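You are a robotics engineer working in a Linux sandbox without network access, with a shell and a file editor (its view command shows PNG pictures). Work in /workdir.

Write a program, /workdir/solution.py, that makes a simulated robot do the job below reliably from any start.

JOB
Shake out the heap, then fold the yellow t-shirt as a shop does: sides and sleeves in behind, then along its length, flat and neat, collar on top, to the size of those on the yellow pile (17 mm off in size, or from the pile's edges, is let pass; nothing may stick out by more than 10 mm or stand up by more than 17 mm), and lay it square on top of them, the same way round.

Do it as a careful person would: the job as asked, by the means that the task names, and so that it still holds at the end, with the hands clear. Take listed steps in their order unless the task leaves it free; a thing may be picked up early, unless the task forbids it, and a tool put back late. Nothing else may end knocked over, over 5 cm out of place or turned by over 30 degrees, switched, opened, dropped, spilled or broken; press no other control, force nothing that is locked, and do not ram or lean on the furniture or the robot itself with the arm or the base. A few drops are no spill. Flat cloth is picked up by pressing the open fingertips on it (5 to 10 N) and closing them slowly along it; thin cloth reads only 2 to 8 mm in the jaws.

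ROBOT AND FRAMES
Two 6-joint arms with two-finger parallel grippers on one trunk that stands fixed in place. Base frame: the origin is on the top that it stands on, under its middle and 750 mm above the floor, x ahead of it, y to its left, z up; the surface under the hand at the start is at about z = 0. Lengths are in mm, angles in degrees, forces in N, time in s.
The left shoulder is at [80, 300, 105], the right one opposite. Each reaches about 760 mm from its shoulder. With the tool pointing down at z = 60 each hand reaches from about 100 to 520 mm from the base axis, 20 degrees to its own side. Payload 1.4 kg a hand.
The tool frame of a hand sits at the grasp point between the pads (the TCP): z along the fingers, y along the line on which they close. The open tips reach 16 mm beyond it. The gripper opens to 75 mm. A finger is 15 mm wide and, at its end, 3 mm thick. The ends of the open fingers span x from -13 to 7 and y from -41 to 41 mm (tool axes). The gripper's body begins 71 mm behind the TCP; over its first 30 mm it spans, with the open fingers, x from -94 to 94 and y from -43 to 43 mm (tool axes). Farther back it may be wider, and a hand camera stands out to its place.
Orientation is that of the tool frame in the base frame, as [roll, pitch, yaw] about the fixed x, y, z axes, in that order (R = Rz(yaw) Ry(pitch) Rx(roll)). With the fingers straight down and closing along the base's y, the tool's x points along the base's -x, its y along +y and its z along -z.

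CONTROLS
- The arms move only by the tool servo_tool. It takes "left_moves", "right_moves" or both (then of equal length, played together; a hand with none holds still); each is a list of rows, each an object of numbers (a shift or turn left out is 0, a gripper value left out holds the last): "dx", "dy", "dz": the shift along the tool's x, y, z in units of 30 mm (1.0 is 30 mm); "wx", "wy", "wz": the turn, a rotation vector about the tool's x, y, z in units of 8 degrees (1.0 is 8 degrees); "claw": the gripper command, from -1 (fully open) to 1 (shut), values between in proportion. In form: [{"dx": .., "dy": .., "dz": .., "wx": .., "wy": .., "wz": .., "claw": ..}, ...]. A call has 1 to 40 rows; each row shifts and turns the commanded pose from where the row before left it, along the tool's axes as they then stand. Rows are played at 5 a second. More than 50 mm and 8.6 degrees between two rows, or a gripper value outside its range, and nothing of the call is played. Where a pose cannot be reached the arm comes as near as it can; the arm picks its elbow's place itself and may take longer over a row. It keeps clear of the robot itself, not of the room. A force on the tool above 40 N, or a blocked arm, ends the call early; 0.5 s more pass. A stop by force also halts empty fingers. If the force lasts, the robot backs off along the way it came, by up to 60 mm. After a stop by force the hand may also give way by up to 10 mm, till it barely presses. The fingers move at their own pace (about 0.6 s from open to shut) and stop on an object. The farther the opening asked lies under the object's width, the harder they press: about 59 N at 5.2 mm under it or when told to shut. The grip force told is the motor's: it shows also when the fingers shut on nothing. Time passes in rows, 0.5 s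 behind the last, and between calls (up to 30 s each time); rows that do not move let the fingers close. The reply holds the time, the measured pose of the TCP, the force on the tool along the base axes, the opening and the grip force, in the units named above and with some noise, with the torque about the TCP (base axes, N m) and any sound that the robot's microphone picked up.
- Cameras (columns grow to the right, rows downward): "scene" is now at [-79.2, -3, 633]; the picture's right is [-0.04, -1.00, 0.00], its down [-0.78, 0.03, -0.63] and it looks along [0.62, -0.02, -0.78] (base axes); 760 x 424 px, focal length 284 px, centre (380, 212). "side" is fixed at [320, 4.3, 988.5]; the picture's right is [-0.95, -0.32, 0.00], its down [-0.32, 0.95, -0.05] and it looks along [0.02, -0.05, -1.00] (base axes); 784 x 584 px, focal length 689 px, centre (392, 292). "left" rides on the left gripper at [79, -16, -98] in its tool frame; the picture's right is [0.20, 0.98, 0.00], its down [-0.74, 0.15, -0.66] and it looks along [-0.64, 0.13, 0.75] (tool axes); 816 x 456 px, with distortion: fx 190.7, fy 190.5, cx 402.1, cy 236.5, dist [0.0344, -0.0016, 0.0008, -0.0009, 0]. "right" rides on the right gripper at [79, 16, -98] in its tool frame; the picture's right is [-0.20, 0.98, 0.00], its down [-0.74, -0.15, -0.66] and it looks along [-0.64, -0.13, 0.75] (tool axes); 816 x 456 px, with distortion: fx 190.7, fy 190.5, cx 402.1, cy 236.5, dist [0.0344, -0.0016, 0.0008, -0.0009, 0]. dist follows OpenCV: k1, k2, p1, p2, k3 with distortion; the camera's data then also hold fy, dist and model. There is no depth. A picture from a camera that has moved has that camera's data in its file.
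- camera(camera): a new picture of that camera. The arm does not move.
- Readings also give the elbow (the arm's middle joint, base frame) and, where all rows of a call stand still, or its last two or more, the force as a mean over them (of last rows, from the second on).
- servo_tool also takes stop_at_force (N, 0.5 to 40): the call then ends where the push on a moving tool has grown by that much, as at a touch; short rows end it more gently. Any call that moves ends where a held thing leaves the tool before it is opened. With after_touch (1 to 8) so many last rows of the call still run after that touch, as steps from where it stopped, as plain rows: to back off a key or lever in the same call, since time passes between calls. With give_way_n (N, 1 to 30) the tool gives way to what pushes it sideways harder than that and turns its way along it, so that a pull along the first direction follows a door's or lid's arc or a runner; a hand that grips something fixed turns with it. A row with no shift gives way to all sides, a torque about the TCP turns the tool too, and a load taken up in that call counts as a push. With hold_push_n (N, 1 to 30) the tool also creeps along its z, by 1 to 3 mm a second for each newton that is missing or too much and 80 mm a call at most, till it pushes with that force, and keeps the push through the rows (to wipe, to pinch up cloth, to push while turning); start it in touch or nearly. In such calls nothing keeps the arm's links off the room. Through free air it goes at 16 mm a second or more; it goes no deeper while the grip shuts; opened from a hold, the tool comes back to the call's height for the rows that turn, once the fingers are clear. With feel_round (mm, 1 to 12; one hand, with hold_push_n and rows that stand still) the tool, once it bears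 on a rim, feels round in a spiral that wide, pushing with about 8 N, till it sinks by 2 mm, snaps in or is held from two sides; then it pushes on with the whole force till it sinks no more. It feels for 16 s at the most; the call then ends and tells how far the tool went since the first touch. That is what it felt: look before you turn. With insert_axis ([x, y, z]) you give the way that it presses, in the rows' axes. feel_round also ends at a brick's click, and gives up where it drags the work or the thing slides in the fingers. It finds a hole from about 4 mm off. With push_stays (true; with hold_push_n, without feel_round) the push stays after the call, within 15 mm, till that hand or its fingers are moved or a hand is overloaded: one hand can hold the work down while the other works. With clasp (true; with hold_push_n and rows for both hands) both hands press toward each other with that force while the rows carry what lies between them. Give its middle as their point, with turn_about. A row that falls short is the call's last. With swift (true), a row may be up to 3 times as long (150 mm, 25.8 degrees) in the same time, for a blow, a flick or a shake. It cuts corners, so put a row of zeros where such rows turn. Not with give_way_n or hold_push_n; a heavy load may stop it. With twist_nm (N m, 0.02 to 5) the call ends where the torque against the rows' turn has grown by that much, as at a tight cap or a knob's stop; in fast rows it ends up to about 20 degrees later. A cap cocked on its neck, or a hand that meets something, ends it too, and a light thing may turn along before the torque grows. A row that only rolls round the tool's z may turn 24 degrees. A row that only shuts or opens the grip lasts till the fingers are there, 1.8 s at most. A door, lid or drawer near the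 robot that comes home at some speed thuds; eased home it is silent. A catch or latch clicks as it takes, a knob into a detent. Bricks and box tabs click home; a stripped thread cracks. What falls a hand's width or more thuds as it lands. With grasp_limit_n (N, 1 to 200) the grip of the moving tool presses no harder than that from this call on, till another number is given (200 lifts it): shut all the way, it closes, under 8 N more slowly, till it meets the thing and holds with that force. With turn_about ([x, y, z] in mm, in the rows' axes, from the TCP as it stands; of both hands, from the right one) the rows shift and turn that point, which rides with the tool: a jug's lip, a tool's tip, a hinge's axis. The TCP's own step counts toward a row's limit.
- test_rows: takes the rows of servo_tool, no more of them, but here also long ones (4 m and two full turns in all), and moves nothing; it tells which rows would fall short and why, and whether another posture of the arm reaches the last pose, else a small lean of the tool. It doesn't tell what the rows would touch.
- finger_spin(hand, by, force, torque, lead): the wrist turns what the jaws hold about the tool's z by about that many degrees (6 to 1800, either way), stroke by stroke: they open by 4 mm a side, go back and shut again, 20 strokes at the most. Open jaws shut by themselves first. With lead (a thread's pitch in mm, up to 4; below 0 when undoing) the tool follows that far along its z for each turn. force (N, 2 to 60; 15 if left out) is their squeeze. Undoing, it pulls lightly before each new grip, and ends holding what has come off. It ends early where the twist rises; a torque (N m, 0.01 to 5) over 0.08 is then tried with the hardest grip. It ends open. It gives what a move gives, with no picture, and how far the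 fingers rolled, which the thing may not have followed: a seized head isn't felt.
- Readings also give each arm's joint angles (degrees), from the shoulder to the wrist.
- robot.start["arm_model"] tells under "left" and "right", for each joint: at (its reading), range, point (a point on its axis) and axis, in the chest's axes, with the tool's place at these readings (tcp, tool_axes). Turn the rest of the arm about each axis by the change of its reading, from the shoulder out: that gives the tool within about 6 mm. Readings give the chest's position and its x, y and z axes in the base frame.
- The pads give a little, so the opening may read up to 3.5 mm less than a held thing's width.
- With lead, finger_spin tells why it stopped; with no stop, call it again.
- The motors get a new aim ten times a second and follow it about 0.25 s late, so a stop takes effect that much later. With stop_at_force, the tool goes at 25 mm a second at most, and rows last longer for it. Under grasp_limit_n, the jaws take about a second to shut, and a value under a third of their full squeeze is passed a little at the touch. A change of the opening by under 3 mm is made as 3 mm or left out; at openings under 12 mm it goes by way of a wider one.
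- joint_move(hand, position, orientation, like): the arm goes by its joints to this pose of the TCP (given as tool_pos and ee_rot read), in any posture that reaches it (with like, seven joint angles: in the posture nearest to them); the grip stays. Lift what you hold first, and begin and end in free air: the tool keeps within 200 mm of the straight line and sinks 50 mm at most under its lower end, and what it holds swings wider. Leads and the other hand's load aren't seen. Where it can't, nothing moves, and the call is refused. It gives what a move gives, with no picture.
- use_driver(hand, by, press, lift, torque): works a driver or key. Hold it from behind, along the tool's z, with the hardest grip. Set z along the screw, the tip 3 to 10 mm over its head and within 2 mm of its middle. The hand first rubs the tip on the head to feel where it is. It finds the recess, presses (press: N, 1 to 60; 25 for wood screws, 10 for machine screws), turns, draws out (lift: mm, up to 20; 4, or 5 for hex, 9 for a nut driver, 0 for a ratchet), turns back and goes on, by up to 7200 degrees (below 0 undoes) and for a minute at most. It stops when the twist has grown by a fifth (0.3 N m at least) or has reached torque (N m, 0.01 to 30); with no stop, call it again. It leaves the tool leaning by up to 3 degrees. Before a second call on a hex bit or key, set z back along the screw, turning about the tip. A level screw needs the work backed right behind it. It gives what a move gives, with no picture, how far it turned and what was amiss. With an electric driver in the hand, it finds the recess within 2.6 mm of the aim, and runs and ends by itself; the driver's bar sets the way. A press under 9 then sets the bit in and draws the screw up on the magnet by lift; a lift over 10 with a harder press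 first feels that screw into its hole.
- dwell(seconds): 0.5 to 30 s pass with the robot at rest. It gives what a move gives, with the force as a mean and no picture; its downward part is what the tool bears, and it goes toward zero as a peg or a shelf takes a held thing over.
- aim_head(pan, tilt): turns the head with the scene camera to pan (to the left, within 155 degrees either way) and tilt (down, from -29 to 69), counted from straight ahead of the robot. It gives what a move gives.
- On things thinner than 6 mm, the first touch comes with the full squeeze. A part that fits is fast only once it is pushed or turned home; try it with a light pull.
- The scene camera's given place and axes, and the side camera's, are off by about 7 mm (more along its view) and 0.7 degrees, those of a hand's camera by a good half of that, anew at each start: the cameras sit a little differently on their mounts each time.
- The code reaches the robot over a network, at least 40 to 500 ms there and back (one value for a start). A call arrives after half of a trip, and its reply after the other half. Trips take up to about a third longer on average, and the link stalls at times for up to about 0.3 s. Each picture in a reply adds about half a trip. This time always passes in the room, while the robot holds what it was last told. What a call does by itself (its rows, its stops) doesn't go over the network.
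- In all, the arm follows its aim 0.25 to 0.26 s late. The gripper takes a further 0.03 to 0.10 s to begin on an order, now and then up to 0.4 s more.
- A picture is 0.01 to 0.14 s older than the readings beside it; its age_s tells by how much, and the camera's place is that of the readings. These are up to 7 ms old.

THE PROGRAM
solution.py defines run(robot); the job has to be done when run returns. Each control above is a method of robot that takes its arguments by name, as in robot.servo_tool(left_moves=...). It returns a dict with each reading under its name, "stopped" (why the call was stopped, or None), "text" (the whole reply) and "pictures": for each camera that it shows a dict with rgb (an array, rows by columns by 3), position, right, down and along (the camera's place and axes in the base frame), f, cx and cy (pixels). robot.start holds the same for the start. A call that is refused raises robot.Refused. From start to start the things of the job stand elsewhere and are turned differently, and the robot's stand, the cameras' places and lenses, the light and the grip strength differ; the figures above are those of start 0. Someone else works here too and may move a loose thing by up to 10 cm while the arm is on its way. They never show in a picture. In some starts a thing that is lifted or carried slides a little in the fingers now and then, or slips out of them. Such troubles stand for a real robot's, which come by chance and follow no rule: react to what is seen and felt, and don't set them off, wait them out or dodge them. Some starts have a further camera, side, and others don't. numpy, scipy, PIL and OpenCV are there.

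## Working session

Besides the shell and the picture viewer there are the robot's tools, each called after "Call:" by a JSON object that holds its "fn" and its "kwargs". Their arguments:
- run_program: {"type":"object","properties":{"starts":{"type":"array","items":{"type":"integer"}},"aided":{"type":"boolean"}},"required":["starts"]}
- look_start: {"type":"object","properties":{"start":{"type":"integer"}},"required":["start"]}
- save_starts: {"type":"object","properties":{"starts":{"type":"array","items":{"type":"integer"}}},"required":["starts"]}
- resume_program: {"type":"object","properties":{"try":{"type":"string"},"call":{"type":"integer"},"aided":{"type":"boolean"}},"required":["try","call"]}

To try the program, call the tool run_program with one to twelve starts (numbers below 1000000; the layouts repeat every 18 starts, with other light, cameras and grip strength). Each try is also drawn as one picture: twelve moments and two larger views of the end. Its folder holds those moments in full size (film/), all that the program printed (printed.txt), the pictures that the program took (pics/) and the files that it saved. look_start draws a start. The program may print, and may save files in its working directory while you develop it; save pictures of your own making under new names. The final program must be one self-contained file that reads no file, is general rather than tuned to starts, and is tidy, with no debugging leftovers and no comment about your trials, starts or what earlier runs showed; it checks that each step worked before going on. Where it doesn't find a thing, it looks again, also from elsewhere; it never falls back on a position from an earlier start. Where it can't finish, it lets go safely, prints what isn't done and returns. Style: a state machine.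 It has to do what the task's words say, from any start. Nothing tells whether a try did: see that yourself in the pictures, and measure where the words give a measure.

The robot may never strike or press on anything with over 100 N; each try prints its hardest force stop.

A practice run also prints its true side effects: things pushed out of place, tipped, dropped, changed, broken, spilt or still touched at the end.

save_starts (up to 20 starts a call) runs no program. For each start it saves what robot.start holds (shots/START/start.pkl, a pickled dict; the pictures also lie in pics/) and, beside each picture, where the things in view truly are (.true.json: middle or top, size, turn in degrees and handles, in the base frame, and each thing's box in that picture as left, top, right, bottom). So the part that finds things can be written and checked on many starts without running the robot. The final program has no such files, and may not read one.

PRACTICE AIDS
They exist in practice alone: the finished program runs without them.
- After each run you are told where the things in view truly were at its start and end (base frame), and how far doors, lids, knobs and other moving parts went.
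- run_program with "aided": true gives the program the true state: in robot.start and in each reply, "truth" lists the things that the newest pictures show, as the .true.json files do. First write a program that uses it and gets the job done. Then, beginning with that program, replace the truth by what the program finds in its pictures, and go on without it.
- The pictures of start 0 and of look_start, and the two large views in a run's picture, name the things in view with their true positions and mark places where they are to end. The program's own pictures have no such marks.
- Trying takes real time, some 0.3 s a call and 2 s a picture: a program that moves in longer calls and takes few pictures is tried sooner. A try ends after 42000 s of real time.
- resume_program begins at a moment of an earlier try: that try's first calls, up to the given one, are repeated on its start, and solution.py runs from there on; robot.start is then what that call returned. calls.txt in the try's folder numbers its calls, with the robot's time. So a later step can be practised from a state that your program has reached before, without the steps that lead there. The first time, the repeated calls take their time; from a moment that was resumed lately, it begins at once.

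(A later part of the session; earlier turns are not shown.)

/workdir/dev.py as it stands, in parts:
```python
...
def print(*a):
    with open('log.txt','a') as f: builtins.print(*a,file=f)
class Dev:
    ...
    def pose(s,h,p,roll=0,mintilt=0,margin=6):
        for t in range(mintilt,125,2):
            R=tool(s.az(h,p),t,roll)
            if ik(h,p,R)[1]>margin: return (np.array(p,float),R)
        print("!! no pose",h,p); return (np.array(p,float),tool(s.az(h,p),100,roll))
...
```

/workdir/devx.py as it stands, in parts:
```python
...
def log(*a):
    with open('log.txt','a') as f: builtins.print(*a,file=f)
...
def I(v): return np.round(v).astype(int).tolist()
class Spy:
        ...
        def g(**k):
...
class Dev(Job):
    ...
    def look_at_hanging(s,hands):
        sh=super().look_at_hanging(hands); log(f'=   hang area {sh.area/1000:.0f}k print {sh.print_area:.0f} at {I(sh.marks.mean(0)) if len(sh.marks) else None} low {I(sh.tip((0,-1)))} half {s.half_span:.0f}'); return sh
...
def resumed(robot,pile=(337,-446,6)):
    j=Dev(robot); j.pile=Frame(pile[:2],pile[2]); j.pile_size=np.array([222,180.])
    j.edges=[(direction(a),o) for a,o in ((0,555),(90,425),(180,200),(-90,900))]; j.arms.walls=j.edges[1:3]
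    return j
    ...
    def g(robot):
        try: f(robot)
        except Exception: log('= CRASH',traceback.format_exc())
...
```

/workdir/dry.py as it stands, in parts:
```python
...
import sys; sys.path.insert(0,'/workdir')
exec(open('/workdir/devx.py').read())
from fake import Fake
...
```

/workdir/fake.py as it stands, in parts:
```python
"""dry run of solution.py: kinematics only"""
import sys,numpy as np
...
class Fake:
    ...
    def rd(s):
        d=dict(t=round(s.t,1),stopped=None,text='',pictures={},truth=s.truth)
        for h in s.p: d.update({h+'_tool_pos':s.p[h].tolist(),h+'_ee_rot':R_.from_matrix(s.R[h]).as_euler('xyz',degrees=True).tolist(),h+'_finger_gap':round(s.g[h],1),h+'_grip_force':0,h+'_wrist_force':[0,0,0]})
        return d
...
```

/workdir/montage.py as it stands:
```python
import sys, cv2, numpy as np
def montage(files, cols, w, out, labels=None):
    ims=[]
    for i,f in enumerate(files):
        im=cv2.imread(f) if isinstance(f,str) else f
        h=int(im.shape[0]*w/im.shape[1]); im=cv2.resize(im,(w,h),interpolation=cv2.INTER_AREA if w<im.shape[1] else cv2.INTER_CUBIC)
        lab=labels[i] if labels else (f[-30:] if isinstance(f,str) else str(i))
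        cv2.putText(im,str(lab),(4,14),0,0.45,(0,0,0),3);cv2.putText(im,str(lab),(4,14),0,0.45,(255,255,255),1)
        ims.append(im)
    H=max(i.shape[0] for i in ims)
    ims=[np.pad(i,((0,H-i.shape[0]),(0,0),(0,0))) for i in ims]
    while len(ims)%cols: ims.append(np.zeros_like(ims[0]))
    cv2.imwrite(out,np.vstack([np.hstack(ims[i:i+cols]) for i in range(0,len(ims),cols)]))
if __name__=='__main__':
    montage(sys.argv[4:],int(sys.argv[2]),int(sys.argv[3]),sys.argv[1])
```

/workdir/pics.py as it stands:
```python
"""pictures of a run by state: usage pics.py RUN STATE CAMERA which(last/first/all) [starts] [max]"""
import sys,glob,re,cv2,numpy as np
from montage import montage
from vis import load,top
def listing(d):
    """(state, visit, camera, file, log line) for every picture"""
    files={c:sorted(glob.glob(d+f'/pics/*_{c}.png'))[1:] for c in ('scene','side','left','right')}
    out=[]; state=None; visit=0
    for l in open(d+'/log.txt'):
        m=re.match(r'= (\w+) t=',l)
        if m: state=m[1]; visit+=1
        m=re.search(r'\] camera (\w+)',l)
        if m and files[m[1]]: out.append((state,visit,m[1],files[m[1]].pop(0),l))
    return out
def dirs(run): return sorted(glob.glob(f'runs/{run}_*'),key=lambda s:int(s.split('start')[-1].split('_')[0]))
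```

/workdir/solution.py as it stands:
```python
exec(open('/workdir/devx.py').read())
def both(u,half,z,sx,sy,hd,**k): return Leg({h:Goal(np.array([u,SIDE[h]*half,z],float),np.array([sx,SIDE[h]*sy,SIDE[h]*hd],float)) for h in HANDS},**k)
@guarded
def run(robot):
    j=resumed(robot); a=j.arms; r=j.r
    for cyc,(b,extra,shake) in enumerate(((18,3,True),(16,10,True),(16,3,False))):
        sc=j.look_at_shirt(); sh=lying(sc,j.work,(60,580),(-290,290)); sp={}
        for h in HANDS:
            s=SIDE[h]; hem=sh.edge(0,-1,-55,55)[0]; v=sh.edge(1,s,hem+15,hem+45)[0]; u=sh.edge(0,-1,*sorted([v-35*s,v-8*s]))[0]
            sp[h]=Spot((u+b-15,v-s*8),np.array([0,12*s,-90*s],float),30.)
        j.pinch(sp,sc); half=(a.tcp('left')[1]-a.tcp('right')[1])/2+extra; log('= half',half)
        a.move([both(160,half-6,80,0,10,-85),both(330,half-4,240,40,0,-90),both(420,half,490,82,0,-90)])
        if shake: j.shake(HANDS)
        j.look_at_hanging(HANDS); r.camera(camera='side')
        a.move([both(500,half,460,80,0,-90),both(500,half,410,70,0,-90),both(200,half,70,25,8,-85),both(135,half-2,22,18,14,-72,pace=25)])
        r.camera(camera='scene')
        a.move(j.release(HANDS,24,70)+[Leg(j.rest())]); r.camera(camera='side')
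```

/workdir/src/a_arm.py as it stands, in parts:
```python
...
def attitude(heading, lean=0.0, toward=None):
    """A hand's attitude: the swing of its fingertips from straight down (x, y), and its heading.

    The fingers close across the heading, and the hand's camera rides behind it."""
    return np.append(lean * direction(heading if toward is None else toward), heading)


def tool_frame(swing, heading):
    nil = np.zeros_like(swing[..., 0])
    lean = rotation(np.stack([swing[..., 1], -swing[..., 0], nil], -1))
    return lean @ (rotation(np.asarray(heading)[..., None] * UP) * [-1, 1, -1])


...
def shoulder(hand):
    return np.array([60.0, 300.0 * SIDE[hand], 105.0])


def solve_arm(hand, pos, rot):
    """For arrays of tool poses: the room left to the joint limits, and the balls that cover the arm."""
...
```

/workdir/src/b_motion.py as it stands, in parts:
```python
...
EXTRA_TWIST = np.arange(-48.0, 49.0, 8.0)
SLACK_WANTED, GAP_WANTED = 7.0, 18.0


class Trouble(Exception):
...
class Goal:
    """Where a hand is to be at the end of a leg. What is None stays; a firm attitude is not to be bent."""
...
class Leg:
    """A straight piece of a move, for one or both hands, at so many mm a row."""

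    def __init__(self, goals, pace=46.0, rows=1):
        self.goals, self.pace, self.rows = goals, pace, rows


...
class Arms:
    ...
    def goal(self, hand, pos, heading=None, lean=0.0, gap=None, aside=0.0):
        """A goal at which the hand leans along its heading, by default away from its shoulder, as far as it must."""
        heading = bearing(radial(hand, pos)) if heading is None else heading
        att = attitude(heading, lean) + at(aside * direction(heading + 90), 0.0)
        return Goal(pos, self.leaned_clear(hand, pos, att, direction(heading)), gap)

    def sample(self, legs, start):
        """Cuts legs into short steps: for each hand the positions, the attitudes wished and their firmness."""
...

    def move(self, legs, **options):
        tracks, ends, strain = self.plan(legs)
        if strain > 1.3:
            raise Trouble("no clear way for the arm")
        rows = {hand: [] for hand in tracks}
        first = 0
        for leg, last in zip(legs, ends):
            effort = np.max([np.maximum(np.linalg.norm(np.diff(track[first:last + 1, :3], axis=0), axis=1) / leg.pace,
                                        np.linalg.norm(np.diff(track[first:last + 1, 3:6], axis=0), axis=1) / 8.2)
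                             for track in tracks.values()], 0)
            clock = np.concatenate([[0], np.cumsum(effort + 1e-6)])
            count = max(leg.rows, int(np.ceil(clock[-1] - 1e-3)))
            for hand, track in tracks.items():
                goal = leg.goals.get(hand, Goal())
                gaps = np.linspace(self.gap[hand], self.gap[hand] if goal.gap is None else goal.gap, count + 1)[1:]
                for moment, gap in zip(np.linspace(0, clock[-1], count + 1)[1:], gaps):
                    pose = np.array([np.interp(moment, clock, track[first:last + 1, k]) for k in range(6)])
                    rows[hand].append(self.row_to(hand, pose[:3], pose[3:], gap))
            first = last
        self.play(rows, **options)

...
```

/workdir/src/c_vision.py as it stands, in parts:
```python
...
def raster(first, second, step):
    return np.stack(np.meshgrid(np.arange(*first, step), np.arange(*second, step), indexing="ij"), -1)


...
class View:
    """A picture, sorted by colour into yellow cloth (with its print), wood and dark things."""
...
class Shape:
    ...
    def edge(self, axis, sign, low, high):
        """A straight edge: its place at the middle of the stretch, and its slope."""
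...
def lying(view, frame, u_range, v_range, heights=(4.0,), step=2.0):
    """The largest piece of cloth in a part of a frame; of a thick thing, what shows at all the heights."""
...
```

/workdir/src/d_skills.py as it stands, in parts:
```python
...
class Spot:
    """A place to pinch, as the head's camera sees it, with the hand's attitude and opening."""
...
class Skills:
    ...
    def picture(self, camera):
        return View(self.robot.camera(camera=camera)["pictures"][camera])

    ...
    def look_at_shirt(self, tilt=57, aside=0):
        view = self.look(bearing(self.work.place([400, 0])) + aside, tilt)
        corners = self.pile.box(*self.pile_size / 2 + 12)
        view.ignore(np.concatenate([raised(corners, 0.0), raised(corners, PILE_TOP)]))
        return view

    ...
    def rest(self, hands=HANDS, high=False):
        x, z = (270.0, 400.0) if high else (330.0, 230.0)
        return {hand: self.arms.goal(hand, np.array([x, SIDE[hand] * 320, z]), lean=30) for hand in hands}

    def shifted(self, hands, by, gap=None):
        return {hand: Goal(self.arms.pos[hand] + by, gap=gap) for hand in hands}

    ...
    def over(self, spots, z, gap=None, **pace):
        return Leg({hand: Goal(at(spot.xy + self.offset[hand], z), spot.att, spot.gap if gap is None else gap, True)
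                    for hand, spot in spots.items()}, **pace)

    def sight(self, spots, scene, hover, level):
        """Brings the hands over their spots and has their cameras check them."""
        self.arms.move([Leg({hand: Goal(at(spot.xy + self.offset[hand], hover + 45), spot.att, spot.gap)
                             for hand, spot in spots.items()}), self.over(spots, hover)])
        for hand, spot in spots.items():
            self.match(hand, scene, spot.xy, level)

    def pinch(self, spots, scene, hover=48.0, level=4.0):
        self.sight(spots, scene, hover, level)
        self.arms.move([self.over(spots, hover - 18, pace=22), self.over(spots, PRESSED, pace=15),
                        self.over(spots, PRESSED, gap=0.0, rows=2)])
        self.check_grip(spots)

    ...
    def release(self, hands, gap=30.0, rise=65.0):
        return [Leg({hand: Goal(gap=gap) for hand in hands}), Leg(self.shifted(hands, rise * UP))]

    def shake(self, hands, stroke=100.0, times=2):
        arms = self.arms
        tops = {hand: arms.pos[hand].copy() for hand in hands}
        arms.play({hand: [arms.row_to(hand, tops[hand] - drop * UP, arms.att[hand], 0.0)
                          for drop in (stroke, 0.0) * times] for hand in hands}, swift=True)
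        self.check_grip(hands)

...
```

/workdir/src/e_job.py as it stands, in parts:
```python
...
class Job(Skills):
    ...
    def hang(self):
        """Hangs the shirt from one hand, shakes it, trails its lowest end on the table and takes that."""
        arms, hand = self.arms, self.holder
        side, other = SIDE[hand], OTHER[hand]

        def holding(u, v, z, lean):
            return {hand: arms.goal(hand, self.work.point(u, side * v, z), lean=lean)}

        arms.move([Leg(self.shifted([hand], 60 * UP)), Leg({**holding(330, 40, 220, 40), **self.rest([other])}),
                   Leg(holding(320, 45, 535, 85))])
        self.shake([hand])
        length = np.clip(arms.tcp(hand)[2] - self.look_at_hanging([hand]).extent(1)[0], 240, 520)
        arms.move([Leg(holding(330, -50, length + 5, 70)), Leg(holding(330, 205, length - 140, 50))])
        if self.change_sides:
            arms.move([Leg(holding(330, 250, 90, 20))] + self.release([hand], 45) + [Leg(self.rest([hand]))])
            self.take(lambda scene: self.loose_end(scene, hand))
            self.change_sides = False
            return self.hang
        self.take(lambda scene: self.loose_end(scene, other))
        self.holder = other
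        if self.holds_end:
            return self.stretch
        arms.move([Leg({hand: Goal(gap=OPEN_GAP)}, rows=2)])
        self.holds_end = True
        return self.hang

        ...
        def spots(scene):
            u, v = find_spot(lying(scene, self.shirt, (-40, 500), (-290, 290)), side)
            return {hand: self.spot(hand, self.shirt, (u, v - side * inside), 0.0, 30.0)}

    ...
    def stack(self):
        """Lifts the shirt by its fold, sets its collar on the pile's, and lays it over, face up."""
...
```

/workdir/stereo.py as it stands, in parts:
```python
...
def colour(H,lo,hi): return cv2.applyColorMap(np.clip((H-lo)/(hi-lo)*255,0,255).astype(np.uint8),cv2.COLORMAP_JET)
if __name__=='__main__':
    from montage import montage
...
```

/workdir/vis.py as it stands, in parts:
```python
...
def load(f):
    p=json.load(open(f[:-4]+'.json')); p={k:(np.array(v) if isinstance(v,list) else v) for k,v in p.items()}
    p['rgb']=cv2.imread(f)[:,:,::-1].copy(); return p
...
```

```bash
cd /workdir && python3 - <<'E'
import re
s=open('src/b_motion.py').read()
s=s.replace('''    """A straight piece of a move, for one or both hands, at so many mm a row."""

    def __init__(self, goals, pace=46.0, rows=1):
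        self.goals, self.pace, self.rows = goals, pace, rows
''','''    """A straight piece of a move, for one or both hands, at so many mm a row. A free leg may take a detour."""

    def __init__(self, goals, pace=46.0, rows=1, free=False):
        self.goals, self.pace, self.rows, self.free = goals, pace, rows, free
''')
s=s.replace('''    def move(self, legs, **options):
        tracks, ends, strain = self.plan(legs)
        if strain > 1.3:
''','''    def with_detours(self, legs, ahead, above):
        """The legs with a waypoint put into each free one, ahead of and above its end that is nearer the arm's base."""
        places, result = {hand: (self.pos[hand], self.att[hand]) for hand in HANDS}, []
        for leg in legs:
            ends = {hand: (places[hand][0] if goal.pos is None else goal.pos,
                           places[hand][1] if goal.att is None else goal.att) for hand, goal in leg.goals.items()}
            if leg.free:
                nearer = {hand: min(places[hand], end, key=lambda pose: np.linalg.norm(pose[0] - shoulder(hand)))
                          for hand, end in ends.items()}
                result.append(Leg({hand: Goal(pos + [ahead, 0, above], att) for hand, (pos, att) in nearer.items()}))
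            result.append(leg)
            places.update(ends)
        return result

    def move(self, legs, **options):
        tracks, ends, strain = self.plan(legs)
        direct = legs
        for detour in DETOURS if any(leg.free for leg in legs) else ():
            if strain > 0.6:
                longer = self.with_detours(direct, *detour)
                plan = self.plan(longer)
                if plan[2] < strain:
                    legs, (tracks, ends, strain) = longer, plan
        if strain > 1.3:
''')
s=s.replace('''SLACK_WANTED, GAP_WANTED = 7.0, 18.0
''','''SLACK_WANTED, GAP_WANTED = 7.0, 18.0
DETOURS = ((130.0, 20.0), (200.0, 60.0), (60.0, 110.0))
''')
open('src/b_motion.py','w').write(s)
s=open('src/d_skills.py').read()
s=s.replace('''                             for hand, spot in spots.items()}), self.over(spots, hover)])''','''                             for hand, spot in spots.items()}, free=True), self.over(spots, hover)])''')
s=s.replace('''        return {hand: self.arms.goal(hand, np.array([x, SIDE[hand] * 320, z]), lean=30) for hand in hands}''','''        return Leg({hand: self.arms.goal(hand, np.array([x, SIDE[hand] * 320, z]), lean=30) for hand in hands}, free=True)''')
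s=re.sub(r'Leg\((self\.rest\([^()]*\))\)',r'\1',s)
open('src/d_skills.py','w').write(s)
s=open('src/e_job.py').read()
s=re.sub(r'Leg\((self\.rest\([^()]*\))\)',r'\1',s).replace('**self.rest([other])','**self.rest([other]).goals')
open('src/e_job.py','w').write(s)
s=open('solution.py').read().replace('Leg(j.rest())','j.rest()'); open('solution.py','w').write(s)
E
cat > dryx.py <<'E'
"""dry run of the experiment in solution.py on one canned scene picture: dryx.py PICTURE [variant]"""
import sys,os,glob; sys.path.insert(0,'/workdir')
from fake import Fake
from vis import load
pics=[sorted(glob.glob('/workdir/runs/'+p))[-1] for p in sys.argv[1].split(',')]
class F2(Fake):
    k=0
    def camera(s,camera):
        p=pics[min(s.k,len(pics)-1)]; s.k+=camera=='scene'
        return dict(s.rd(),pictures={camera:load(p)})
d='/tmp/f_start'+(sys.argv[2] if len(sys.argv)>2 else '0'); os.makedirs(d,exist_ok=True); os.chdir(d); open('log.txt','w')
ns={}; exec(open('/workdir/solution.py').read(),ns); g=ns
A=g['Arms']; plan=A.plan; I=g['I']
def plan2(s,legs,start=None):
    out=plan(s,legs,start)
    if out[2]>0.5:
        g['log']('   STRAIN',round(out[2],2))
        for h,t in out[0].items():
            fr=g['tool_frame'](t[:,3:5],t[:,5]); sl,B=g['solve_arm'](h,t[:,:3],fr); st=s.strain(h,t[:,:3],fr); k=st.argmax()
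            if st[k]>0.4: g['log']('     ',h,k,len(t),I(t[k,:6]),'slack',round(sl[k]),'body',round(g['body_gap'](h,B)[k]))
    return out
A.plan=plan2; g['Dev'].match=lambda *a:None; g['Dev'].look_at_hanging=lambda *a:None; g['Dev'].tauten=lambda s,limit:limit-20
r=F2((330,320,230),(330,-320,230),40); r.start['pictures']={'side':0}
g['run'](r); print(''.join(l[:230]+('' if len(l)<230 else '\n') for l in open('log.txt') if '-v' in sys.argv or not l.startswith(' #')))
E
python3 dryx.py '014_start26/pics/*scene.png' 0 -v | head -40
```

```text
 #1 [0s t=0] aim_head  
 #2 [0s t=0] camera scene 
   STRAIN 0.9
      left 0 27 [330, 320, 230, 0, 0, 0] slack -14 body 24
      right 0 27 [330, -320, 230, 0, 0, 0] slack -14 body 24
   STRAIN 0.9
      left 0 32 [330, 320, 230, 0, 0, 0] slack -14 body 24
      right 0 32 [330, -320, 230, 0, 0, 0] slack -14 body 24
   STRAIN 0.9
      left 0 34 [330, 320, 230, 0, 0, 0] slack -14 body 24
      right 0 34 [330, -320, 230, 0, 0, 0] slack -14 body 24
   STRAIN 0.9
      left 0 31 [330, 320, 230, 0, 0, 0] slack -14 body 24
      right 0 31 [330, -320, 230, 0, 0, 0] slack -14 body 24
 #3 [0s t=4.5]    | l20 [124,145,48] e[0,0,0] a[0,12,-90] F[0,0,0] g30.0/0 | r20 [122,-145,48] e[0,0,0] a[6,2,90] F[0,0,0] g30.0/0
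   >> 
   STRAIN 0.9
      left 6 8 [124, 145, 1, 0, 12, -90] slack 34 body 8
      right 6 8 [122, -145, 1, 6, 2, 90] slack 32 body -13
 #4 [0s t=6.2]    | l6 [124,145,1] e[0,0,0] a[0,12,-90] F[0,0,0] g4/0 | r6 [122,-145,1] e[0,0,0] a[6,2,90] F[0,0,0] g4/0
   >> 
= half 148.1875
   STRAIN 0.9
      left 0 44 [124, 145, 1, 0, 12, -90] slack 34 body 8
      right 0 44 [122, -145, 1, 6, 2, 90] slack 32 body -13
 #5 [1s t=10.1]    | l17 [420,148,490] e[0,0,0] a[82,0,-90] F[0,0,0] g4/0 | r17 [420,-148,490] e[0,0,0] a[82,0,90] F[0,0,0] g4/0
   >> 
 #6 [1s t=11.4]    | l4 [420,148,490] e[0,0,0] a[82,0,-90] F[0,0,0] g4/0 | r4 [420,-148,490] e[0,0,0] a[82,0,90] F[0,0,0] g4/0
   >> 
 #7 [1s t=11.4] camera side 
 #8 [1s t=16.3]    | l22 [135,146,22] e[0,0,0] a[18,14,-72] F[0,0,0] g4/0 | r22 [135,-146,22] e[0,0,0] a[27,4,24] F[0,0,0] g4/0
   >> 
 #9 [1s t=16.3] camera scene 
 #10 [1s t=19.4]    | l13 [330,320,230] e[0,0,0] a[25,2,4] F[0,0,0] g24.0/0 | r13 [330,-320,230] e[0,0,0] a[30,-2,-4] F[0,0,0] g24.0/0
   >> 
 #11 [1s t=19.4] camera side 
 #12 [1s t=19.4] camera scene 
   STRAIN 1.89
      right 26 27 [120, -145, 48, 5, 2, 90] slack 31 body 2
   STRAIN 1.89
```

```bash
cd /workdir && cat > solution.py <<'E'
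exec(open('/workdir/devx.py').read())
def both(u,half,z,sx,sy,hd,**k): return Leg({h:Goal(np.array([u,SIDE[h]*half,z],float),np.array([sx,SIDE[h]*sy,SIDE[h]*hd],float)) for h in HANDS},**k)
@guarded
def run(robot):
    j=resumed(robot); a=j.arms; r=j.r
    b,extra=16,3
    a.move([j.rest()])
    sc=j.look_at_shirt(); sh=lying(sc,j.work,(60,580),(-290,290)); sp={}
    for h in HANDS:
        s=SIDE[h]; hem=sh.edge(0,1,-55,55)[0]; v=sh.edge(1,s,hem-45,hem-15)[0]; u=sh.edge(0,1,*sorted([v-35*s,v-8*s]))[0]
        sp[h]=Spot((u-b+15,v-s*8),np.array([0,-14*s,-90*s],float),30.)
    j.pinch(sp,sc); half=(a.tcp('left')[1]-a.tcp('right')[1])/2+extra; log('= half',half)
    a.move([Leg(j.shifted(HANDS,[-20,0,60])),both(380,half-4,240,45,0,-90),both(420,half,490,82,0,-90)])
    j.look_at_hanging(HANDS); j.shake(HANDS)
    j.look_at_hanging(HANDS); r.camera(camera='side')
    a.move([both(500,half,460,80,0,-90),both(500,half,410,70,0,-90),both(220,half,90,20,0,-75),both(135,half-2,24,18,3,-52,pace=25)])
    r.camera(camera='scene')
    a.move(j.release(HANDS,24,70)+[j.rest()]); r.camera(camera='side'); r.camera(camera='scene')
E
sed -i 's/r=F2((330,320,230),(330,-320,230),40)/r=F2((396,297,113),(398,-297,119),40)/' dryx.py; python3 dryx.py '012_start26/pics/*scene.png' 0 -v | head -40
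```

```text
 #1 [0s t=1.3]    | l4 [330,320,230] e[0,0,0] a[30,2,4] F[0,0,0] g75.0/0 | r4 [330,-320,230] e[0,0,0] a[30,-2,-4] F[0,0,0] g75.0/0
   >> 
 #2 [0s t=1.3] aim_head  
 #3 [0s t=1.3] camera scene 
 #4 [0s t=4.6]    | l14 [424,153,48] e[0,0,0] a[0,-14,-90] F[0,0,0] g30.0/0 | r14 [450,-133,48] e[0,0,0] a[0,14,90] F[0,0,0] g30.0/0
   >> 
 #5 [0s t=6.1]    | l5 [424,153,1] e[0,0,0] a[0,-14,-90] F[0,0,0] g4/0 | r5 [450,-133,1] e[0,0,0] a[0,14,90] F[0,0,0] g4/0
   >> 
= half 146.25
 #6 [0s t=9.4]    | l14 [420,146,490] e[0,0,0] a[82,0,-90] F[0,0,0] g4/0 | r14 [420,-146,490] e[0,0,0] a[82,0,90] F[0,0,0] g4/0
   >> 
 #7 [0s t=10.7]    | l4 [420,146,490] e[0,0,0] a[82,0,-90] F[0,0,0] g4/0 | r4 [420,-146,490] e[0,0,0] a[82,0,90] F[0,0,0] g4/0
   >> 
 #8 [0s t=10.7] camera side 
 #9 [0s t=15.4]    | l21 [135,144,24] e[0,0,0] a[16,8,-52] F[0,0,0] g4/0 | r21 [135,-144,24] e[0,0,0] a[22,6,28] F[0,0,0] g4/0
   >> 
 #10 [0s t=15.4] camera scene 
 #11 [0s t=18.1]    | l11 [330,320,230] e[0,0,0] a[25,2,4] F[0,0,0] g24.0/0 | r11 [330,-320,230] e[0,0,0] a[30,-2,-4] F[0,0,0] g24.0/0
   >> 
 #12 [0s t=18.1] camera side 
 #13 [0s t=18.1] camera scene 
```

```bash
cd /workdir && cat > /tmp/t2.py <<'E'
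import sys; sys.path.insert(0,'/workdir')
exec(open('/workdir/devx.py').read())
from fake import Fake
j=resumed(Fake((396,297,113),(398,-297,119),75)); a=j.arms
def sym(p,sx,sy,hd):
    p=np.array(p,float); o=solve_arm('right',p*[1,-1,1],tool_frame(np.array([sx,-sy],float),-hd))[1]
    return a.strain('left',p,tool_frame(np.array([sx,sy],float),hd),o)
for hd in (-80,-65,-50,-35):
  print('heading',hd,' cols swing x -10..40; rows swing y; blocks x=115,135,160')
  for sy in (10,5,0,-5,-10):
        s=''
        for x in (115,135,160):
          for sx in range(-10,41,10):
            st=sym((x,146,24),sx,sy,hd); s+=f' {st:4.1f}' if st else '   . '
          s+=' |'
        print(f'{sy:4d}',s)
E
python3 /tmp/t2.py
```

```text
heading -80  cols swing x -10..40; rows swing y; blocks x=115,135,160
  10   3.5  3.8  4.0  4.0  3.8  3.4 |  3.3  3.7  3.9  4.0  3.9  3.6 |  3.0  3.4  3.7  3.9  4.0  3.8 |
   5   2.0  2.3  2.5  2.6  2.5  2.2 |  1.7  2.1  2.4  2.6  2.5  2.3 |  1.4  1.9  2.2  2.4  2.5  2.5 |
   0   0.8  1.3  1.6  1.6  1.5  1.8 |  0.2  0.9  1.4  1.7  1.8  1.7 |   .   0.2  0.8  1.3  1.7  1.8 |
  -5   1.4  1.8  2.1  2.1  1.9  1.6 |  0.7  1.4  1.9  2.2  2.2  2.1 |   .   0.5  1.2  1.8  2.0  2.1 |
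 -10   1.9  2.4  2.6  2.6  2.3  2.0 |  1.2  1.9  2.4  2.6  2.6  2.4 |  0.1  0.9  1.6  2.1  2.3  2.4 |
heading -65  cols swing x -10..40; rows swing y; blocks x=115,135,160
  10   3.0  3.4  3.6  3.7  3.6  3.2 |  2.7  3.2  3.5  3.6  3.6  3.4 |  2.4  2.9  3.3  3.5  3.6  3.6 |
   5   1.4  1.8  2.1  2.2  2.2  1.9 |  1.2  1.6  1.9  2.1  2.2  2.1 |  0.9  1.3  1.7  2.0  2.1  2.2 |
   0   0.5  0.8  0.9  0.7  0.6  1.1 |  0.2  0.7  1.0  1.0  0.9  1.2 |   .   0.2  0.7  1.1  1.1  1.6 |
  -5   1.1  1.4  1.4  1.2  0.9  0.9 |  0.8  1.2  1.5  1.5  1.3  1.5 |  0.0  0.7  1.2  1.5  1.5  1.9 |
 -10   1.7  1.9  2.1  2.4  1.9  1.3 |  1.3  1.8  2.0  2.3  2.2  1.9 |  0.5  1.2  1.7  1.9  2.3  2.3 |
heading -50  cols swing x -10..40; rows swing y; blocks x=115,135,160
  10   2.1  2.6  2.9  3.0  3.0  2.7 |  1.9  2.4  2.7  3.0  3.0  2.9 |  1.6  2.1  2.5  2.8  3.0  3.0 |
   5   0.6  1.0  1.3  1.5  1.5  1.3 |  0.3  0.8  1.2  1.4  1.5  1.5 |  0.0  0.5  0.9  1.2  1.4  1.6 |
   0   0.3  0.2  0.2  0.1  0.1  0.4 |   .    .   0.0   .   0.5  1.2 |   .    .   0.1  0.2  1.0  1.9 |
  -5   0.3  0.3  1.0  1.5  1.2  0.7 |  0.1  0.4  0.5  1.3  1.4  1.5 |   .   0.2  0.5  0.9  1.4  2.3 |
 -10   0.8  0.9  2.2  2.9  2.6  1.3 |  0.7  1.0  1.6  2.6  2.8  2.0 |  0.2  0.7  1.0  2.0  2.7  2.6 |
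heading -35  cols swing x -10..40; rows swing y; blocks x=115,135,160
  10   1.0  1.5  1.9  2.1  2.1  1.8 |  0.8  1.3  1.7  2.0  2.1  2.0 |  0.5  1.0  1.5  1.8  2.0  2.1 |
   5   0.3  0.3  0.3  0.6  0.6  0.4 |   .    .   0.1  0.4  0.6  0.6 |   .    .    .   0.2  0.5  1.4 |
   0   0.3  0.2  0.2  0.7  0.5  0.0 |   .    .    .   0.5  0.7  0.8 |   .    .    .   0.0  0.8  1.7 |
  -5   0.2  0.2  1.3  2.0  1.9  0.8 |   .    .   0.7  1.8  2.1  1.5 |   .    .    .   1.2  1.9  2.0 |
 -10   0.2  0.9  2.4  3.4  3.3  2.2 |   .   0.1  1.7  3.0  3.5  2.9 |   .    .   0.7  2.2  3.2  3.4 |
```

```bash
cd /workdir && sed -i 's/both(220,half,90,20,0,-75),both(135,half-2,24,18,3,-52,pace=25)/both(240,half,110,20,0,-62),both(135,half-2,24,20,0,-50,pace=30)/' solution.py && python3 dryx.py '012_start26/pics/*scene.png' 0 -v | grep -A1 '#9'
```

```text
 #9 [0s t=15.0]    | l19 [135,144,24] e[0,0,0] a[18,5,-50] F[0,0,0] g4/0 | r19 [135,-144,24] e[0,0,0] a[22,5,34] F[0,0,0] g4/0
   >> 
```

Call:
{"fn": "resume_program", "kwargs": {"try": "012_start26", "call": 39, "aided": true}}

```text
start 26: the program ran to its end; ended at 88 s after 7 calls; force stops 0; side effects: rs tee is still touched; picture: runs/028_start26/film.png
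truly, at the start (base frame, mm): yellow t-shirt middle [366.0, -66.0, 33.0], its own corners (two of the hem, then the upper outer ends) [[378.0, -44.0, 1.0], [378.0, -96.0, 2.0], [414.0, -143.0, 1.0], [309.0, -27.0, 1.0]], the middle of its top edge [373.0, -91.0, 69.0], 18% lying open; folded yellow t-shirt middle [338.0, -446.0, 35.0], turned 96.0 degrees; folded yellow t-shirt middle [334.0, -445.0, 14.0], turned 95.0 degrees; stock tray middle [337.0, -443.0, 11.0], turned 96.0 degrees
truly, at the end (base frame, mm): yellow t-shirt middle [266.0, 16.0, 6.0], its own corners (two of the hem, then the upper outer ends) [[450.0, -135.0, 0.0], [415.0, 168.0, 11.0], [182.0, 231.0, 12.0], [229.0, -216.0, 1.0]], the middle of its top edge [318.0, 25.0, 6.0], 64% lying open; folded yellow t-shirt middle [334.0, -445.0, 14.0], turned 95.0 degrees; stock tray middle [337.0, -443.0, 11.0], turned 96.0 degrees; folded yellow t-shirt middle [338.0, -446.0, 35.0], turned 96.0 degrees
```

```bash
cd /workdir && cat runs/028_start26/log.txt | cut -c1-260 | grep -v '^   ' ; grep match runs/028_start26/log.txt; rm -f v/a.png; python3 -c "
from pics import *
fs=sorted(glob.glob('runs/028_start26/pics/*.png'))[-3:]
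montage(fs,3,620,'v/a.png')"
```

```text
 #1 [1s t=71.5]    | l1 [330,320,231] e[0,0,1] a[30,2,4] F[-1,1,0] g74.6/0 | r1 [330,-321,231] e[0,-1,1] a[30,-2,-4] F[0,0,0] g74.9/0
 #2 [2s t=72.6] aim_head  
 #3 [2s t=] camera scene  [[440,-130,2],[412,169,15],[173,232,12],[221,-216,1]] n[308,25,6] open 0.65 top 34.0
 #4 [5s t=76.2]    | l14 [426,154,52] e[1,0,4] a[0,-14,-90] F[1,-1,1] g30.1/0 | r14 [455,-134,52] e[4,-1,4] a[0,14,90] F[0,0,1] g30.4/0
 #5 [5s t=] camera left 
 #6 [6s t=] camera right 
 #7 [114s t=88.4]    | l6 [413,162,18] e[-1,0,17] a[0,-14,-90] F[-1,1,9] g2.2/23 | r6 [447,-129,18] e[4,0,17] a[0,14,90] F[-2,-1,6] g0.0/44
= CRASH Traceback (most recent call last):
  File "<string>", line 70, in g
  File "solution.py", line 12, in run
  File "/workdir/src/d_skills.py", line 100, in pinch
  File "/workdir/src/d_skills.py", line 128, in check_grip
<run_path>.Trouble: the fingers hold nothing

    match left [425, 154] offset [-10, 9]
    match right [451, -134] offset [-8, 4]
```

View /workdir/v/a.png

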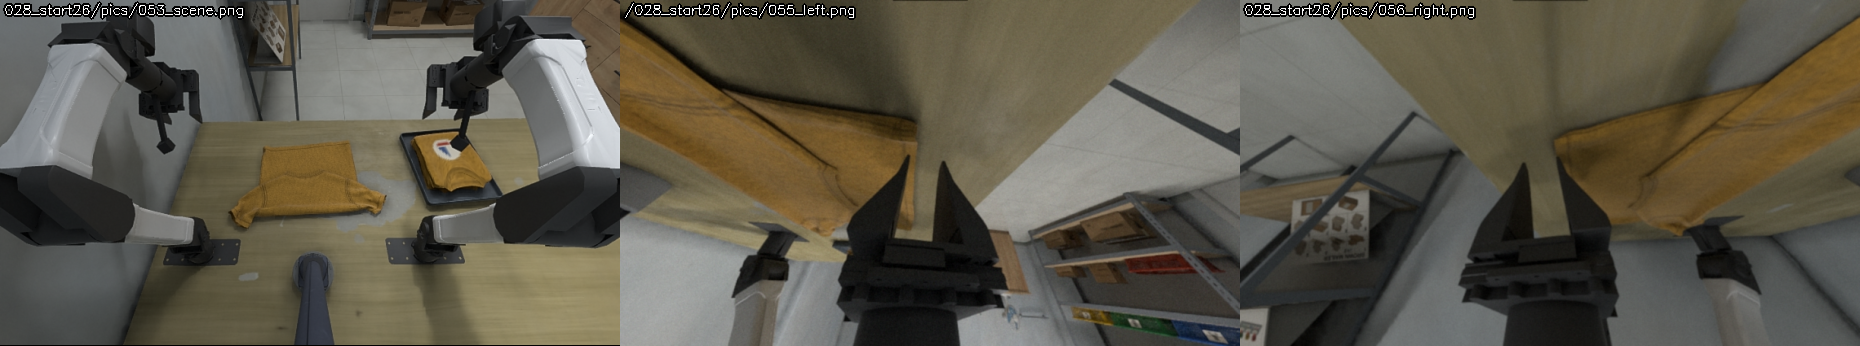

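```bash
cd /workdir && sed -i 's/b,extra=16,3/b,extra=22,3/; s/Spot((u-b+15,v-s\*8),np.array(\[0,-14\*s,-90\*s\],float),30.)/Spot((u-b+17,v-s*12),np.array([0,-14*s,-90*s],float),34.)/' solution.py && grep Spot solution.py
```

```text
        sp[h]=Spot((u-b+17,v-s*12),np.array([0,-14*s,-90*s],float),34.)
```

Call:
{"fn": "resume_program", "kwargs": {"try": "012_start26", "call": 39, "aided": true}}

```text
start 26: the program ran to its end; ended at 107 s after 18 calls; force stops 0; side effects: none; picture: runs/029_start26/film.png
truly, at the start (base frame, mm): yellow t-shirt middle [366.0, -66.0, 33.0], its own corners (two of the hem, then the upper outer ends) [[378.0, -44.0, 1.0], [378.0, -96.0, 2.0], [414.0, -143.0, 1.0], [309.0, -27.0, 1.0]], the middle of its top edge [373.0, -91.0, 69.0], 18% lying open; folded yellow t-shirt middle [338.0, -446.0, 35.0], turned 96.0 degrees; folded yellow t-shirt middle [334.0, -445.0, 14.0], turned 95.0 degrees; stock tray middle [337.0, -443.0, 11.0], turned 96.0 degrees
truly, at the end (base frame, mm): yellow t-shirt middle [358.0, 16.0, 6.0], its own corners (two of the hem, then the upper outer ends) [[140.0, -150.0, 11.0], [127.0, 162.0, 2.0], [449.0, 224.0, 7.0], [498.0, -134.0, 19.0]], the middle of its top edge [523.0, 24.0, 2.0], 89% lying open; folded yellow t-shirt middle [338.0, -446.0, 35.0], turned 96.0 degrees; folded yellow t-shirt middle [334.0, -445.0, 14.0], turned 95.0 degrees; stock tray middle [337.0, -443.0, 11.0], turned 96.0 degrees
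```

```bash
cd /workdir && cat runs/029_start26/log.txt | cut -c1-220 | grep -v '^   ' | tail -17; rm -f v/a.png; python3 -c "
from pics import *
fs=sorted(glob.glob('runs/029_start26/pics/*_s*.png'))[-6:]
montage([cv2.imread(f)[:, 100:660] for f in fs],3,560,'v/a.png',fs)"
```

```text
 #5 [5s t=] camera left 
 #6 [5s t=] camera right 
 #7 [71s t=87.7]    | l6 [409,158,18] e[-3,0,17] a[0,-14,-90] F[-2,0,8] g3.5/9 | r6 [442,-124,18] e[2,0,18] a[0,14,90] F[-2,0,6] g1.6/56
= half 144.4
 #8 [94s t=91.2]    | l14 [418,141,488] e[-2,-4,-2] a[82,0,-90] F[-2,2,-5] g2.9/6 | r14 [421,-143,488] e[1,1,-2] a[82,0,90] F[-3,-2,-5] g1.6/56
 #9 [99s t=92.5] aim_head  
 #10 [99s t=] camera scene  [[431,-145,491],[417,144,486],[459,179,146],[474,-155,130]] n[440,20,63] open 0.14 top 491.0
=   hang area 100k print 5949 at [6, 222] low [-36, 80] half 0
 #11 [107s t=94.1]    | l4 [422,138,495] e[2,-6,5] a[82,0,-90] F[0,1,-2] g2.9/5 | r4 [424,-141,489] e[4,3,-1] a[82,0,90] F[-1,-2,-3] g1.6/56
 #12 [107s t=] camera scene  [[435,-145,491],[421,142,492],[457,190,153],[472,-154,131]] n[431,22,62] open 0.15 top 493.0
=   hang area 105k print 6309 at [7, 216] low [-36, 71] half 0
 #13 [109s t=] camera side  [[435,-145,491],[421,142,492],[454,169,148],[465,-147,127]] n[435,22,62] open 0.14 top 492.0
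 #14 [132s t=99.1]    | l19 [137,141,26] e[2,-1,2] a[18,5,-50] F[1,3,1] g2.9/6 | r19 [139,-141,25] e[4,1,1] a[22,5,34] F[2,2,1] g1.3/56
 #15 [133s t=] camera scene  [[142,-148,6],[143,151,23],[449,224,7],[498,-134,19]] n[523,24,2] open 0.84 top 31.0
 #16 [160s t=107.0]    | l11 [330,320,232] e[0,0,2] a[25,2,4] F[2,1,2] g24.0/0 | r11 [330,-320,229] e[0,0,-1] a[30,-2,-4] F[-2,1,-5] g24.3/0
 #17 [160s t=] camera side  [[140,-150,11],[127,162,2],[449,224,7],[498,-134,19]] n[523,24,2] open 0.89 top 31.0
 #18 [161s t=] camera scene  [[140,-150,11],[127,162,2],[449,224,7],[498,-134,19]] n[523,24,2] open 0.89 top 31.0
```

View /workdir/v/a.png

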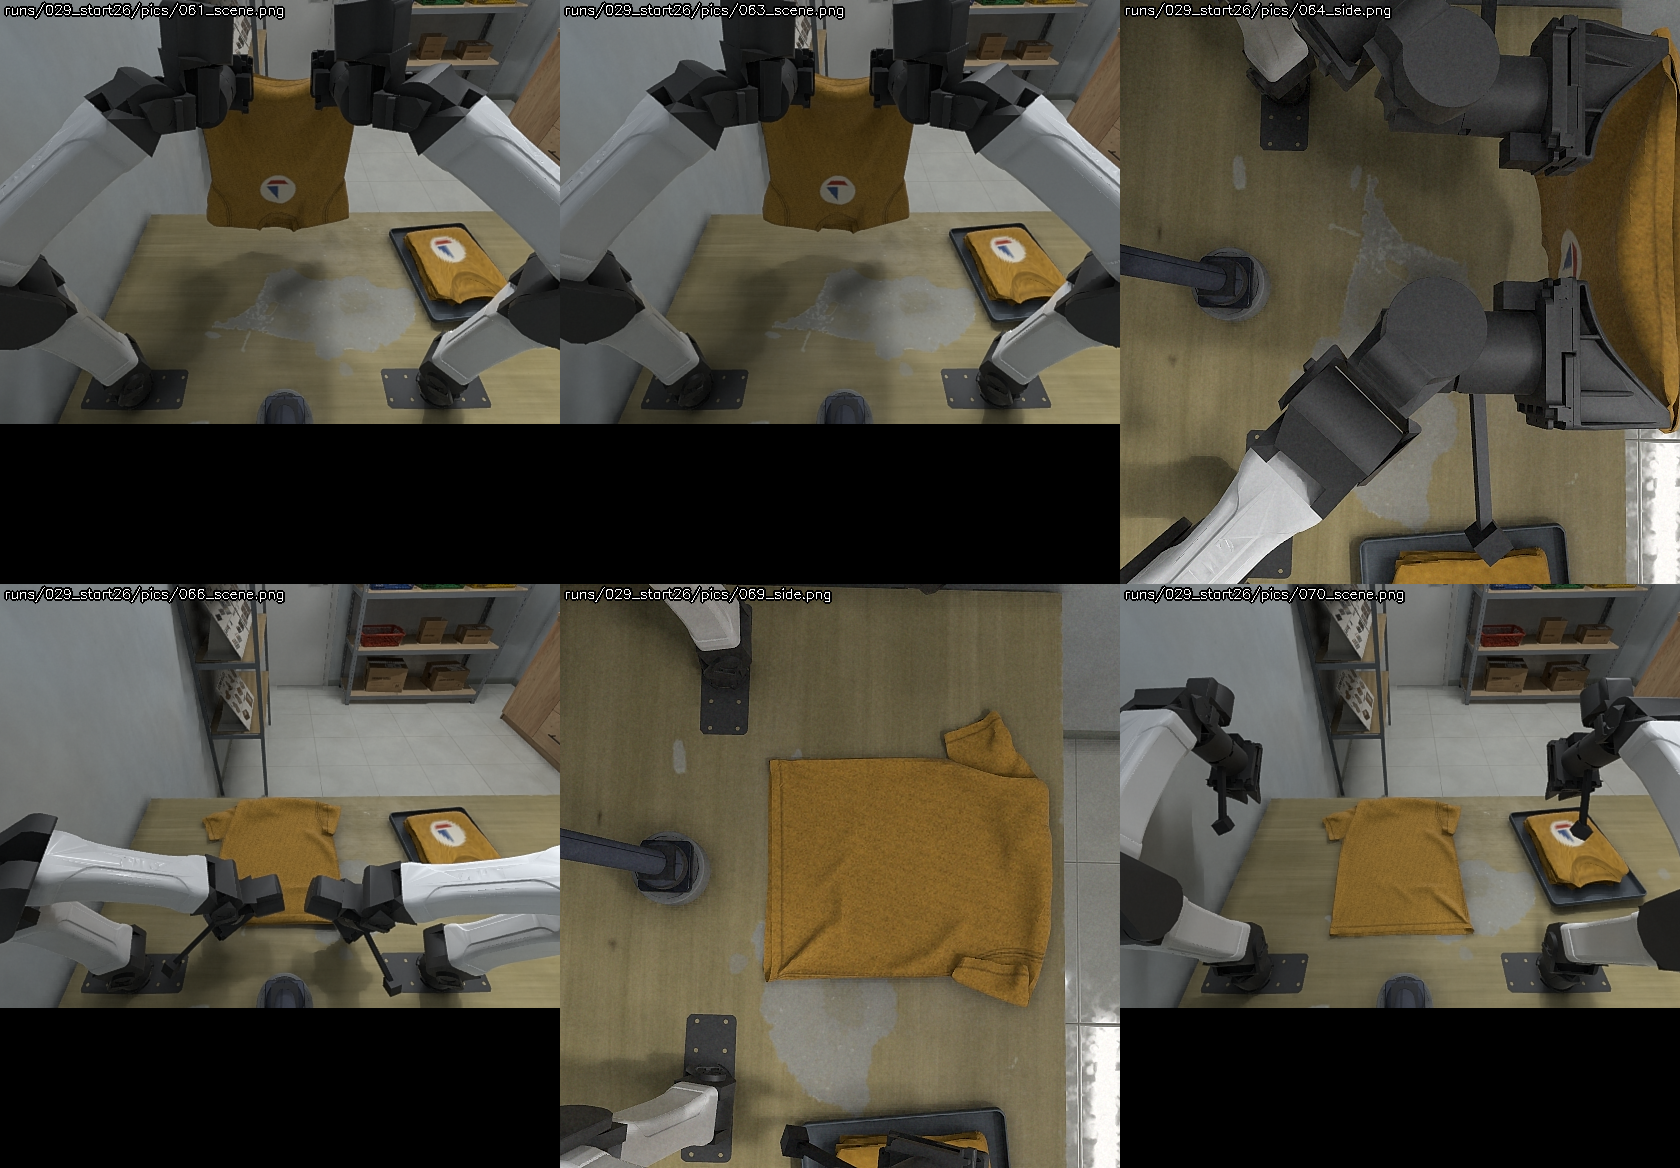

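```bash
cd /workdir && cat > /tmp/t2.py <<'E'
import sys; sys.path.insert(0,'/workdir')
exec(open('/workdir/devx.py').read())
from fake import Fake
j=resumed(Fake((396,297,113),(398,-297,119),75)); a=j.arms
def sym(p,att):
    sx,sy,hd=att
    p=np.array(p,float); o=solve_arm('right',p*[1,-1,1],tool_frame(np.array([sx,-sy],float),-hd))[1]
    return a.strain('left',p,tool_frame(np.array([sx,sy],float),hd),o)
for x in (125,145):
 for z in (14,50):
  print('x',x,'z',z,' cols lean along heading 10..45; rows heading; blocks y=55,70')
  for hd in (-110,-100,-90,-80,-70,-60,-50,-40):
        s=''
        for y in (55,70):
          for l in range(10,46,5):
            st=sym((x,y,z),attitude(hd,l)); s+=f' {st:4.1f}' if st else '   . '
          s+=' |'
        print(f'{hd:4d}',s)
E
python3 /tmp/t2.py
```

```text
x 125 z 14  cols lean along heading 10..45; rows heading; blocks y=55,70
-110   4.0  5.2  4.1  2.4  2.1  1.5  0.6  0.8 |  5.2  4.2  2.5  1.4  0.6  0.7  1.1  1.4 |
-100   4.0  5.3  4.0  2.2  1.7  0.8  1.2  1.8 |  5.2  4.2  2.3  0.8  0.6  1.4  2.0  2.5 |
 -90   4.0  5.3  4.0  2.1  1.1  1.5  1.9  2.6 |  5.2  4.1  2.3  0.6  1.2  1.9  2.7  3.5 |
 -80   3.9  5.3  4.0  2.1  2.0  2.0  2.5  3.1 |  5.2  4.1  2.3  1.2  1.7  2.3  3.2  4.1 |
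 -70   3.9  5.3  4.1  2.3  2.0  1.9  2.5  3.2 |  5.3  4.1  2.4  1.9  1.7  2.4  3.4  4.3 |
 -60   3.7  5.3  4.3  2.7  1.4  2.2  2.1  2.9 |  5.4  4.1  2.6  2.3  1.6  2.2  3.2  4.1 |
 -50   3.9  5.2  4.5  3.1  1.7  1.8  2.1  2.2 |  5.5  4.2  2.8  2.1  1.9  1.8  2.6  3.4 |
 -40   4.1  5.2  4.8  3.6  2.5  1.6  2.2  1.8 |  5.3  4.2  3.1  2.1  2.0  1.4  1.8  2.3 |
x 125 z 50  cols lean along heading 10..45; rows heading; blocks y=55,70
-110   4.0  5.2  4.1  2.4  2.1  1.5  1.4  1.8 |  5.2  4.2  2.5  1.4  0.9  1.5  2.0  2.3 |
-100   4.0  5.3  4.0  2.2  1.7  1.5  2.2  2.8 |  5.2  4.2  2.3  0.8  1.4  2.2  2.9  3.4 |
 -90   4.0  5.3  4.0  2.1  1.1  2.0  2.8  3.6 |  5.2  4.1  2.3  0.8  1.8  2.8  3.6  4.4 |
 -80   3.9  5.3  4.0  2.1  2.0  2.3  3.2  4.2 |  5.2  4.1  2.3  1.2  2.1  3.1  4.1  5.0 |
 -70   3.9  5.3  4.1  2.3  2.0  2.3  3.3  4.3 |  5.3  4.1  2.4  1.9  2.1  3.2  4.3  5.3 |
 -60   3.7  5.3  4.3  2.7  1.4  2.2  3.1  4.1 |  5.4  4.1  2.6  2.3  2.0  3.1  4.1  5.1 |
 -50   3.9  5.2  4.5  3.1  1.7  1.8  2.6  3.4 |  5.5  4.2  2.8  2.1  1.9  2.7  3.6  4.4 |
 -40   4.1  5.2  4.8  3.6  2.5  1.6  2.2  2.4 |  5.3  4.2  3.1  2.1  2.0  2.1  2.8  3.4 |
x 145 z 14  cols lean along heading 10..45; rows heading; blocks y=55,70
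-110   3.8  5.4  4.0  2.2  2.1  1.5  0.6  0.3 |  5.3  4.0  2.3  1.4  0.6   .   0.2  0.4 |
-100   3.8  5.4  3.9  2.0  1.7  0.8  0.4  0.9 |  5.3  4.0  2.2  0.8   .   0.6  1.1  1.5 |
 -90   3.8  5.4  3.8  2.0  1.1  0.7  1.1  1.7 |  5.3  4.0  2.1  0.3  0.4  1.2  1.9  2.4 |
 -80   3.8  5.4  3.8  2.0  2.0  1.4  1.9  2.3 |  5.4  4.0  2.1  1.2  1.2  1.7  2.4  3.2 |
 -70   3.7  5.4  3.9  2.2  2.0  1.8  2.3  2.7 |  5.5  4.0  2.2  1.9  1.5  2.2  2.8  3.6 |
 -60   3.9  5.4  4.1  2.5  1.4  2.2  1.9  2.6 |  5.5  4.0  2.4  2.3  1.6  2.0  2.7  3.7 |
 -50   4.1  5.4  4.3  2.9  1.5  1.8  2.1  2.1 |  5.3  4.0  2.6  2.1  1.9  1.5  2.4  3.2 |
 -40   4.3  5.4  4.6  3.5  2.3  1.6  2.2  1.8 |  5.1  4.0  2.9  2.1  2.0  1.4  1.7  2.4 |
x 145 z 50  cols lean along heading 10..45; rows heading; blocks y=55,70
-110   3.8  5.4  4.0  2.2  2.1  1.5  0.6  0.8 |  5.3  4.0  2.3  1.4  0.6  0.7  1.0  1.3 |
-100   3.8  5.4  3.9  2.0  1.7  0.8  1.4  1.9 |  5.3  4.0  2.2  0.8  0.7  1.4  2.0  2.4 |
 -90   3.8  5.4  3.8  2.0  1.1  1.3  2.1  2.8 |  5.3  4.0  2.1  0.3  1.2  2.0  2.8  3.4 |
 -80   3.8  5.4  3.8  2.0  2.0  1.7  2.6  3.4 |  5.4  4.0  2.1  1.2  1.5  2.4  3.3  4.2 |
 -70   3.7  5.4  3.9  2.2  2.0  1.9  2.8  3.8 |  5.5  4.0  2.2  1.9  1.6  2.7  3.7  4.6 |
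 -60   3.9  5.4  4.1  2.5  1.4  2.2  2.8  3.7 |  5.5  4.0  2.4  2.3  1.6  2.7  3.7  4.7 |
 -50   4.1  5.4  4.3  2.9  1.5  1.8  2.4  3.3 |  5.3  4.0  2.6  2.1  1.9  2.4  3.4  4.3 |
 -40   4.3  5.4  4.6  3.5  2.3  1.6  2.2  2.5 |  5.1  4.0  2.9  2.1  2.0  1.9  2.7  3.5 |
```

```bash
cd /workdir && rm -f v/a.png && cat > hangs.py <<'E'
import sys; sys.path.insert(0,'/workdir')
exec(open('/workdir/devx.py').read())
from pics import *
import json
def hangs(run,states):
    out=[]
    for d in dirs(run):
        n=int(d.split('start')[-1]); lines=open(d+'/log.txt').read().split('\n'); L=listing(d)
        for st,vis,cam,f,l in L:
            if st in states and cam=='scene':
                i=lines.index(l.rstrip('\n'))
                if 'hang area' not in lines[i+1]: continue
                k=max(q for q in range(i) if ' | l' in lines[q] and ' | r' in lines[q])
                P=[np.array(eval(m),float) for m in re.findall(r'\| [lr]\d+ (\[[-\d,]+\])',lines[k])]
                m=re.search(r'(\[\[.*\]\]) n(\[.*?\])',l); C=np.array(eval(m[1]),float) if m else None
                out.append((n,st,vis,f,P,C))
    return out
if __name__=='__main__':
    ims=[];lab=[]
    for n,st,vis,f,P,C in hangs('025',('stretch',)):
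        v=View(load(f)); mid=(P[0]+P[1])/2
        g=raster((-mid[2]-20,-mid[2]+400),(-270,270),2.0); pts=np.stack([np.full(g.shape[:2],mid[0]),-g[...,1],-g[...,0]],-1)
        im=np.stack([v.sample(v.picture['rgb'][...,k],pts) for k in (2,1,0)],-1).astype(np.uint8)
        who=''
        for p in P:
            if C is None: who+='?'; continue
            dd=np.linalg.norm(C-p,axis=1); who+=('KKCC'[dd.argmin()] if dd.min()<75 else '-')
        ims.append(np.clip(im*1.5,0,255).astype(np.uint8)); lab.append(f'{n} v{vis} {who} h{(P[0][1]-P[1][1])/2:.0f}')
    montage(ims,7,260,'v/a.png',lab); print(len(ims))
E
python3 hangs.py
```

```text
66
```

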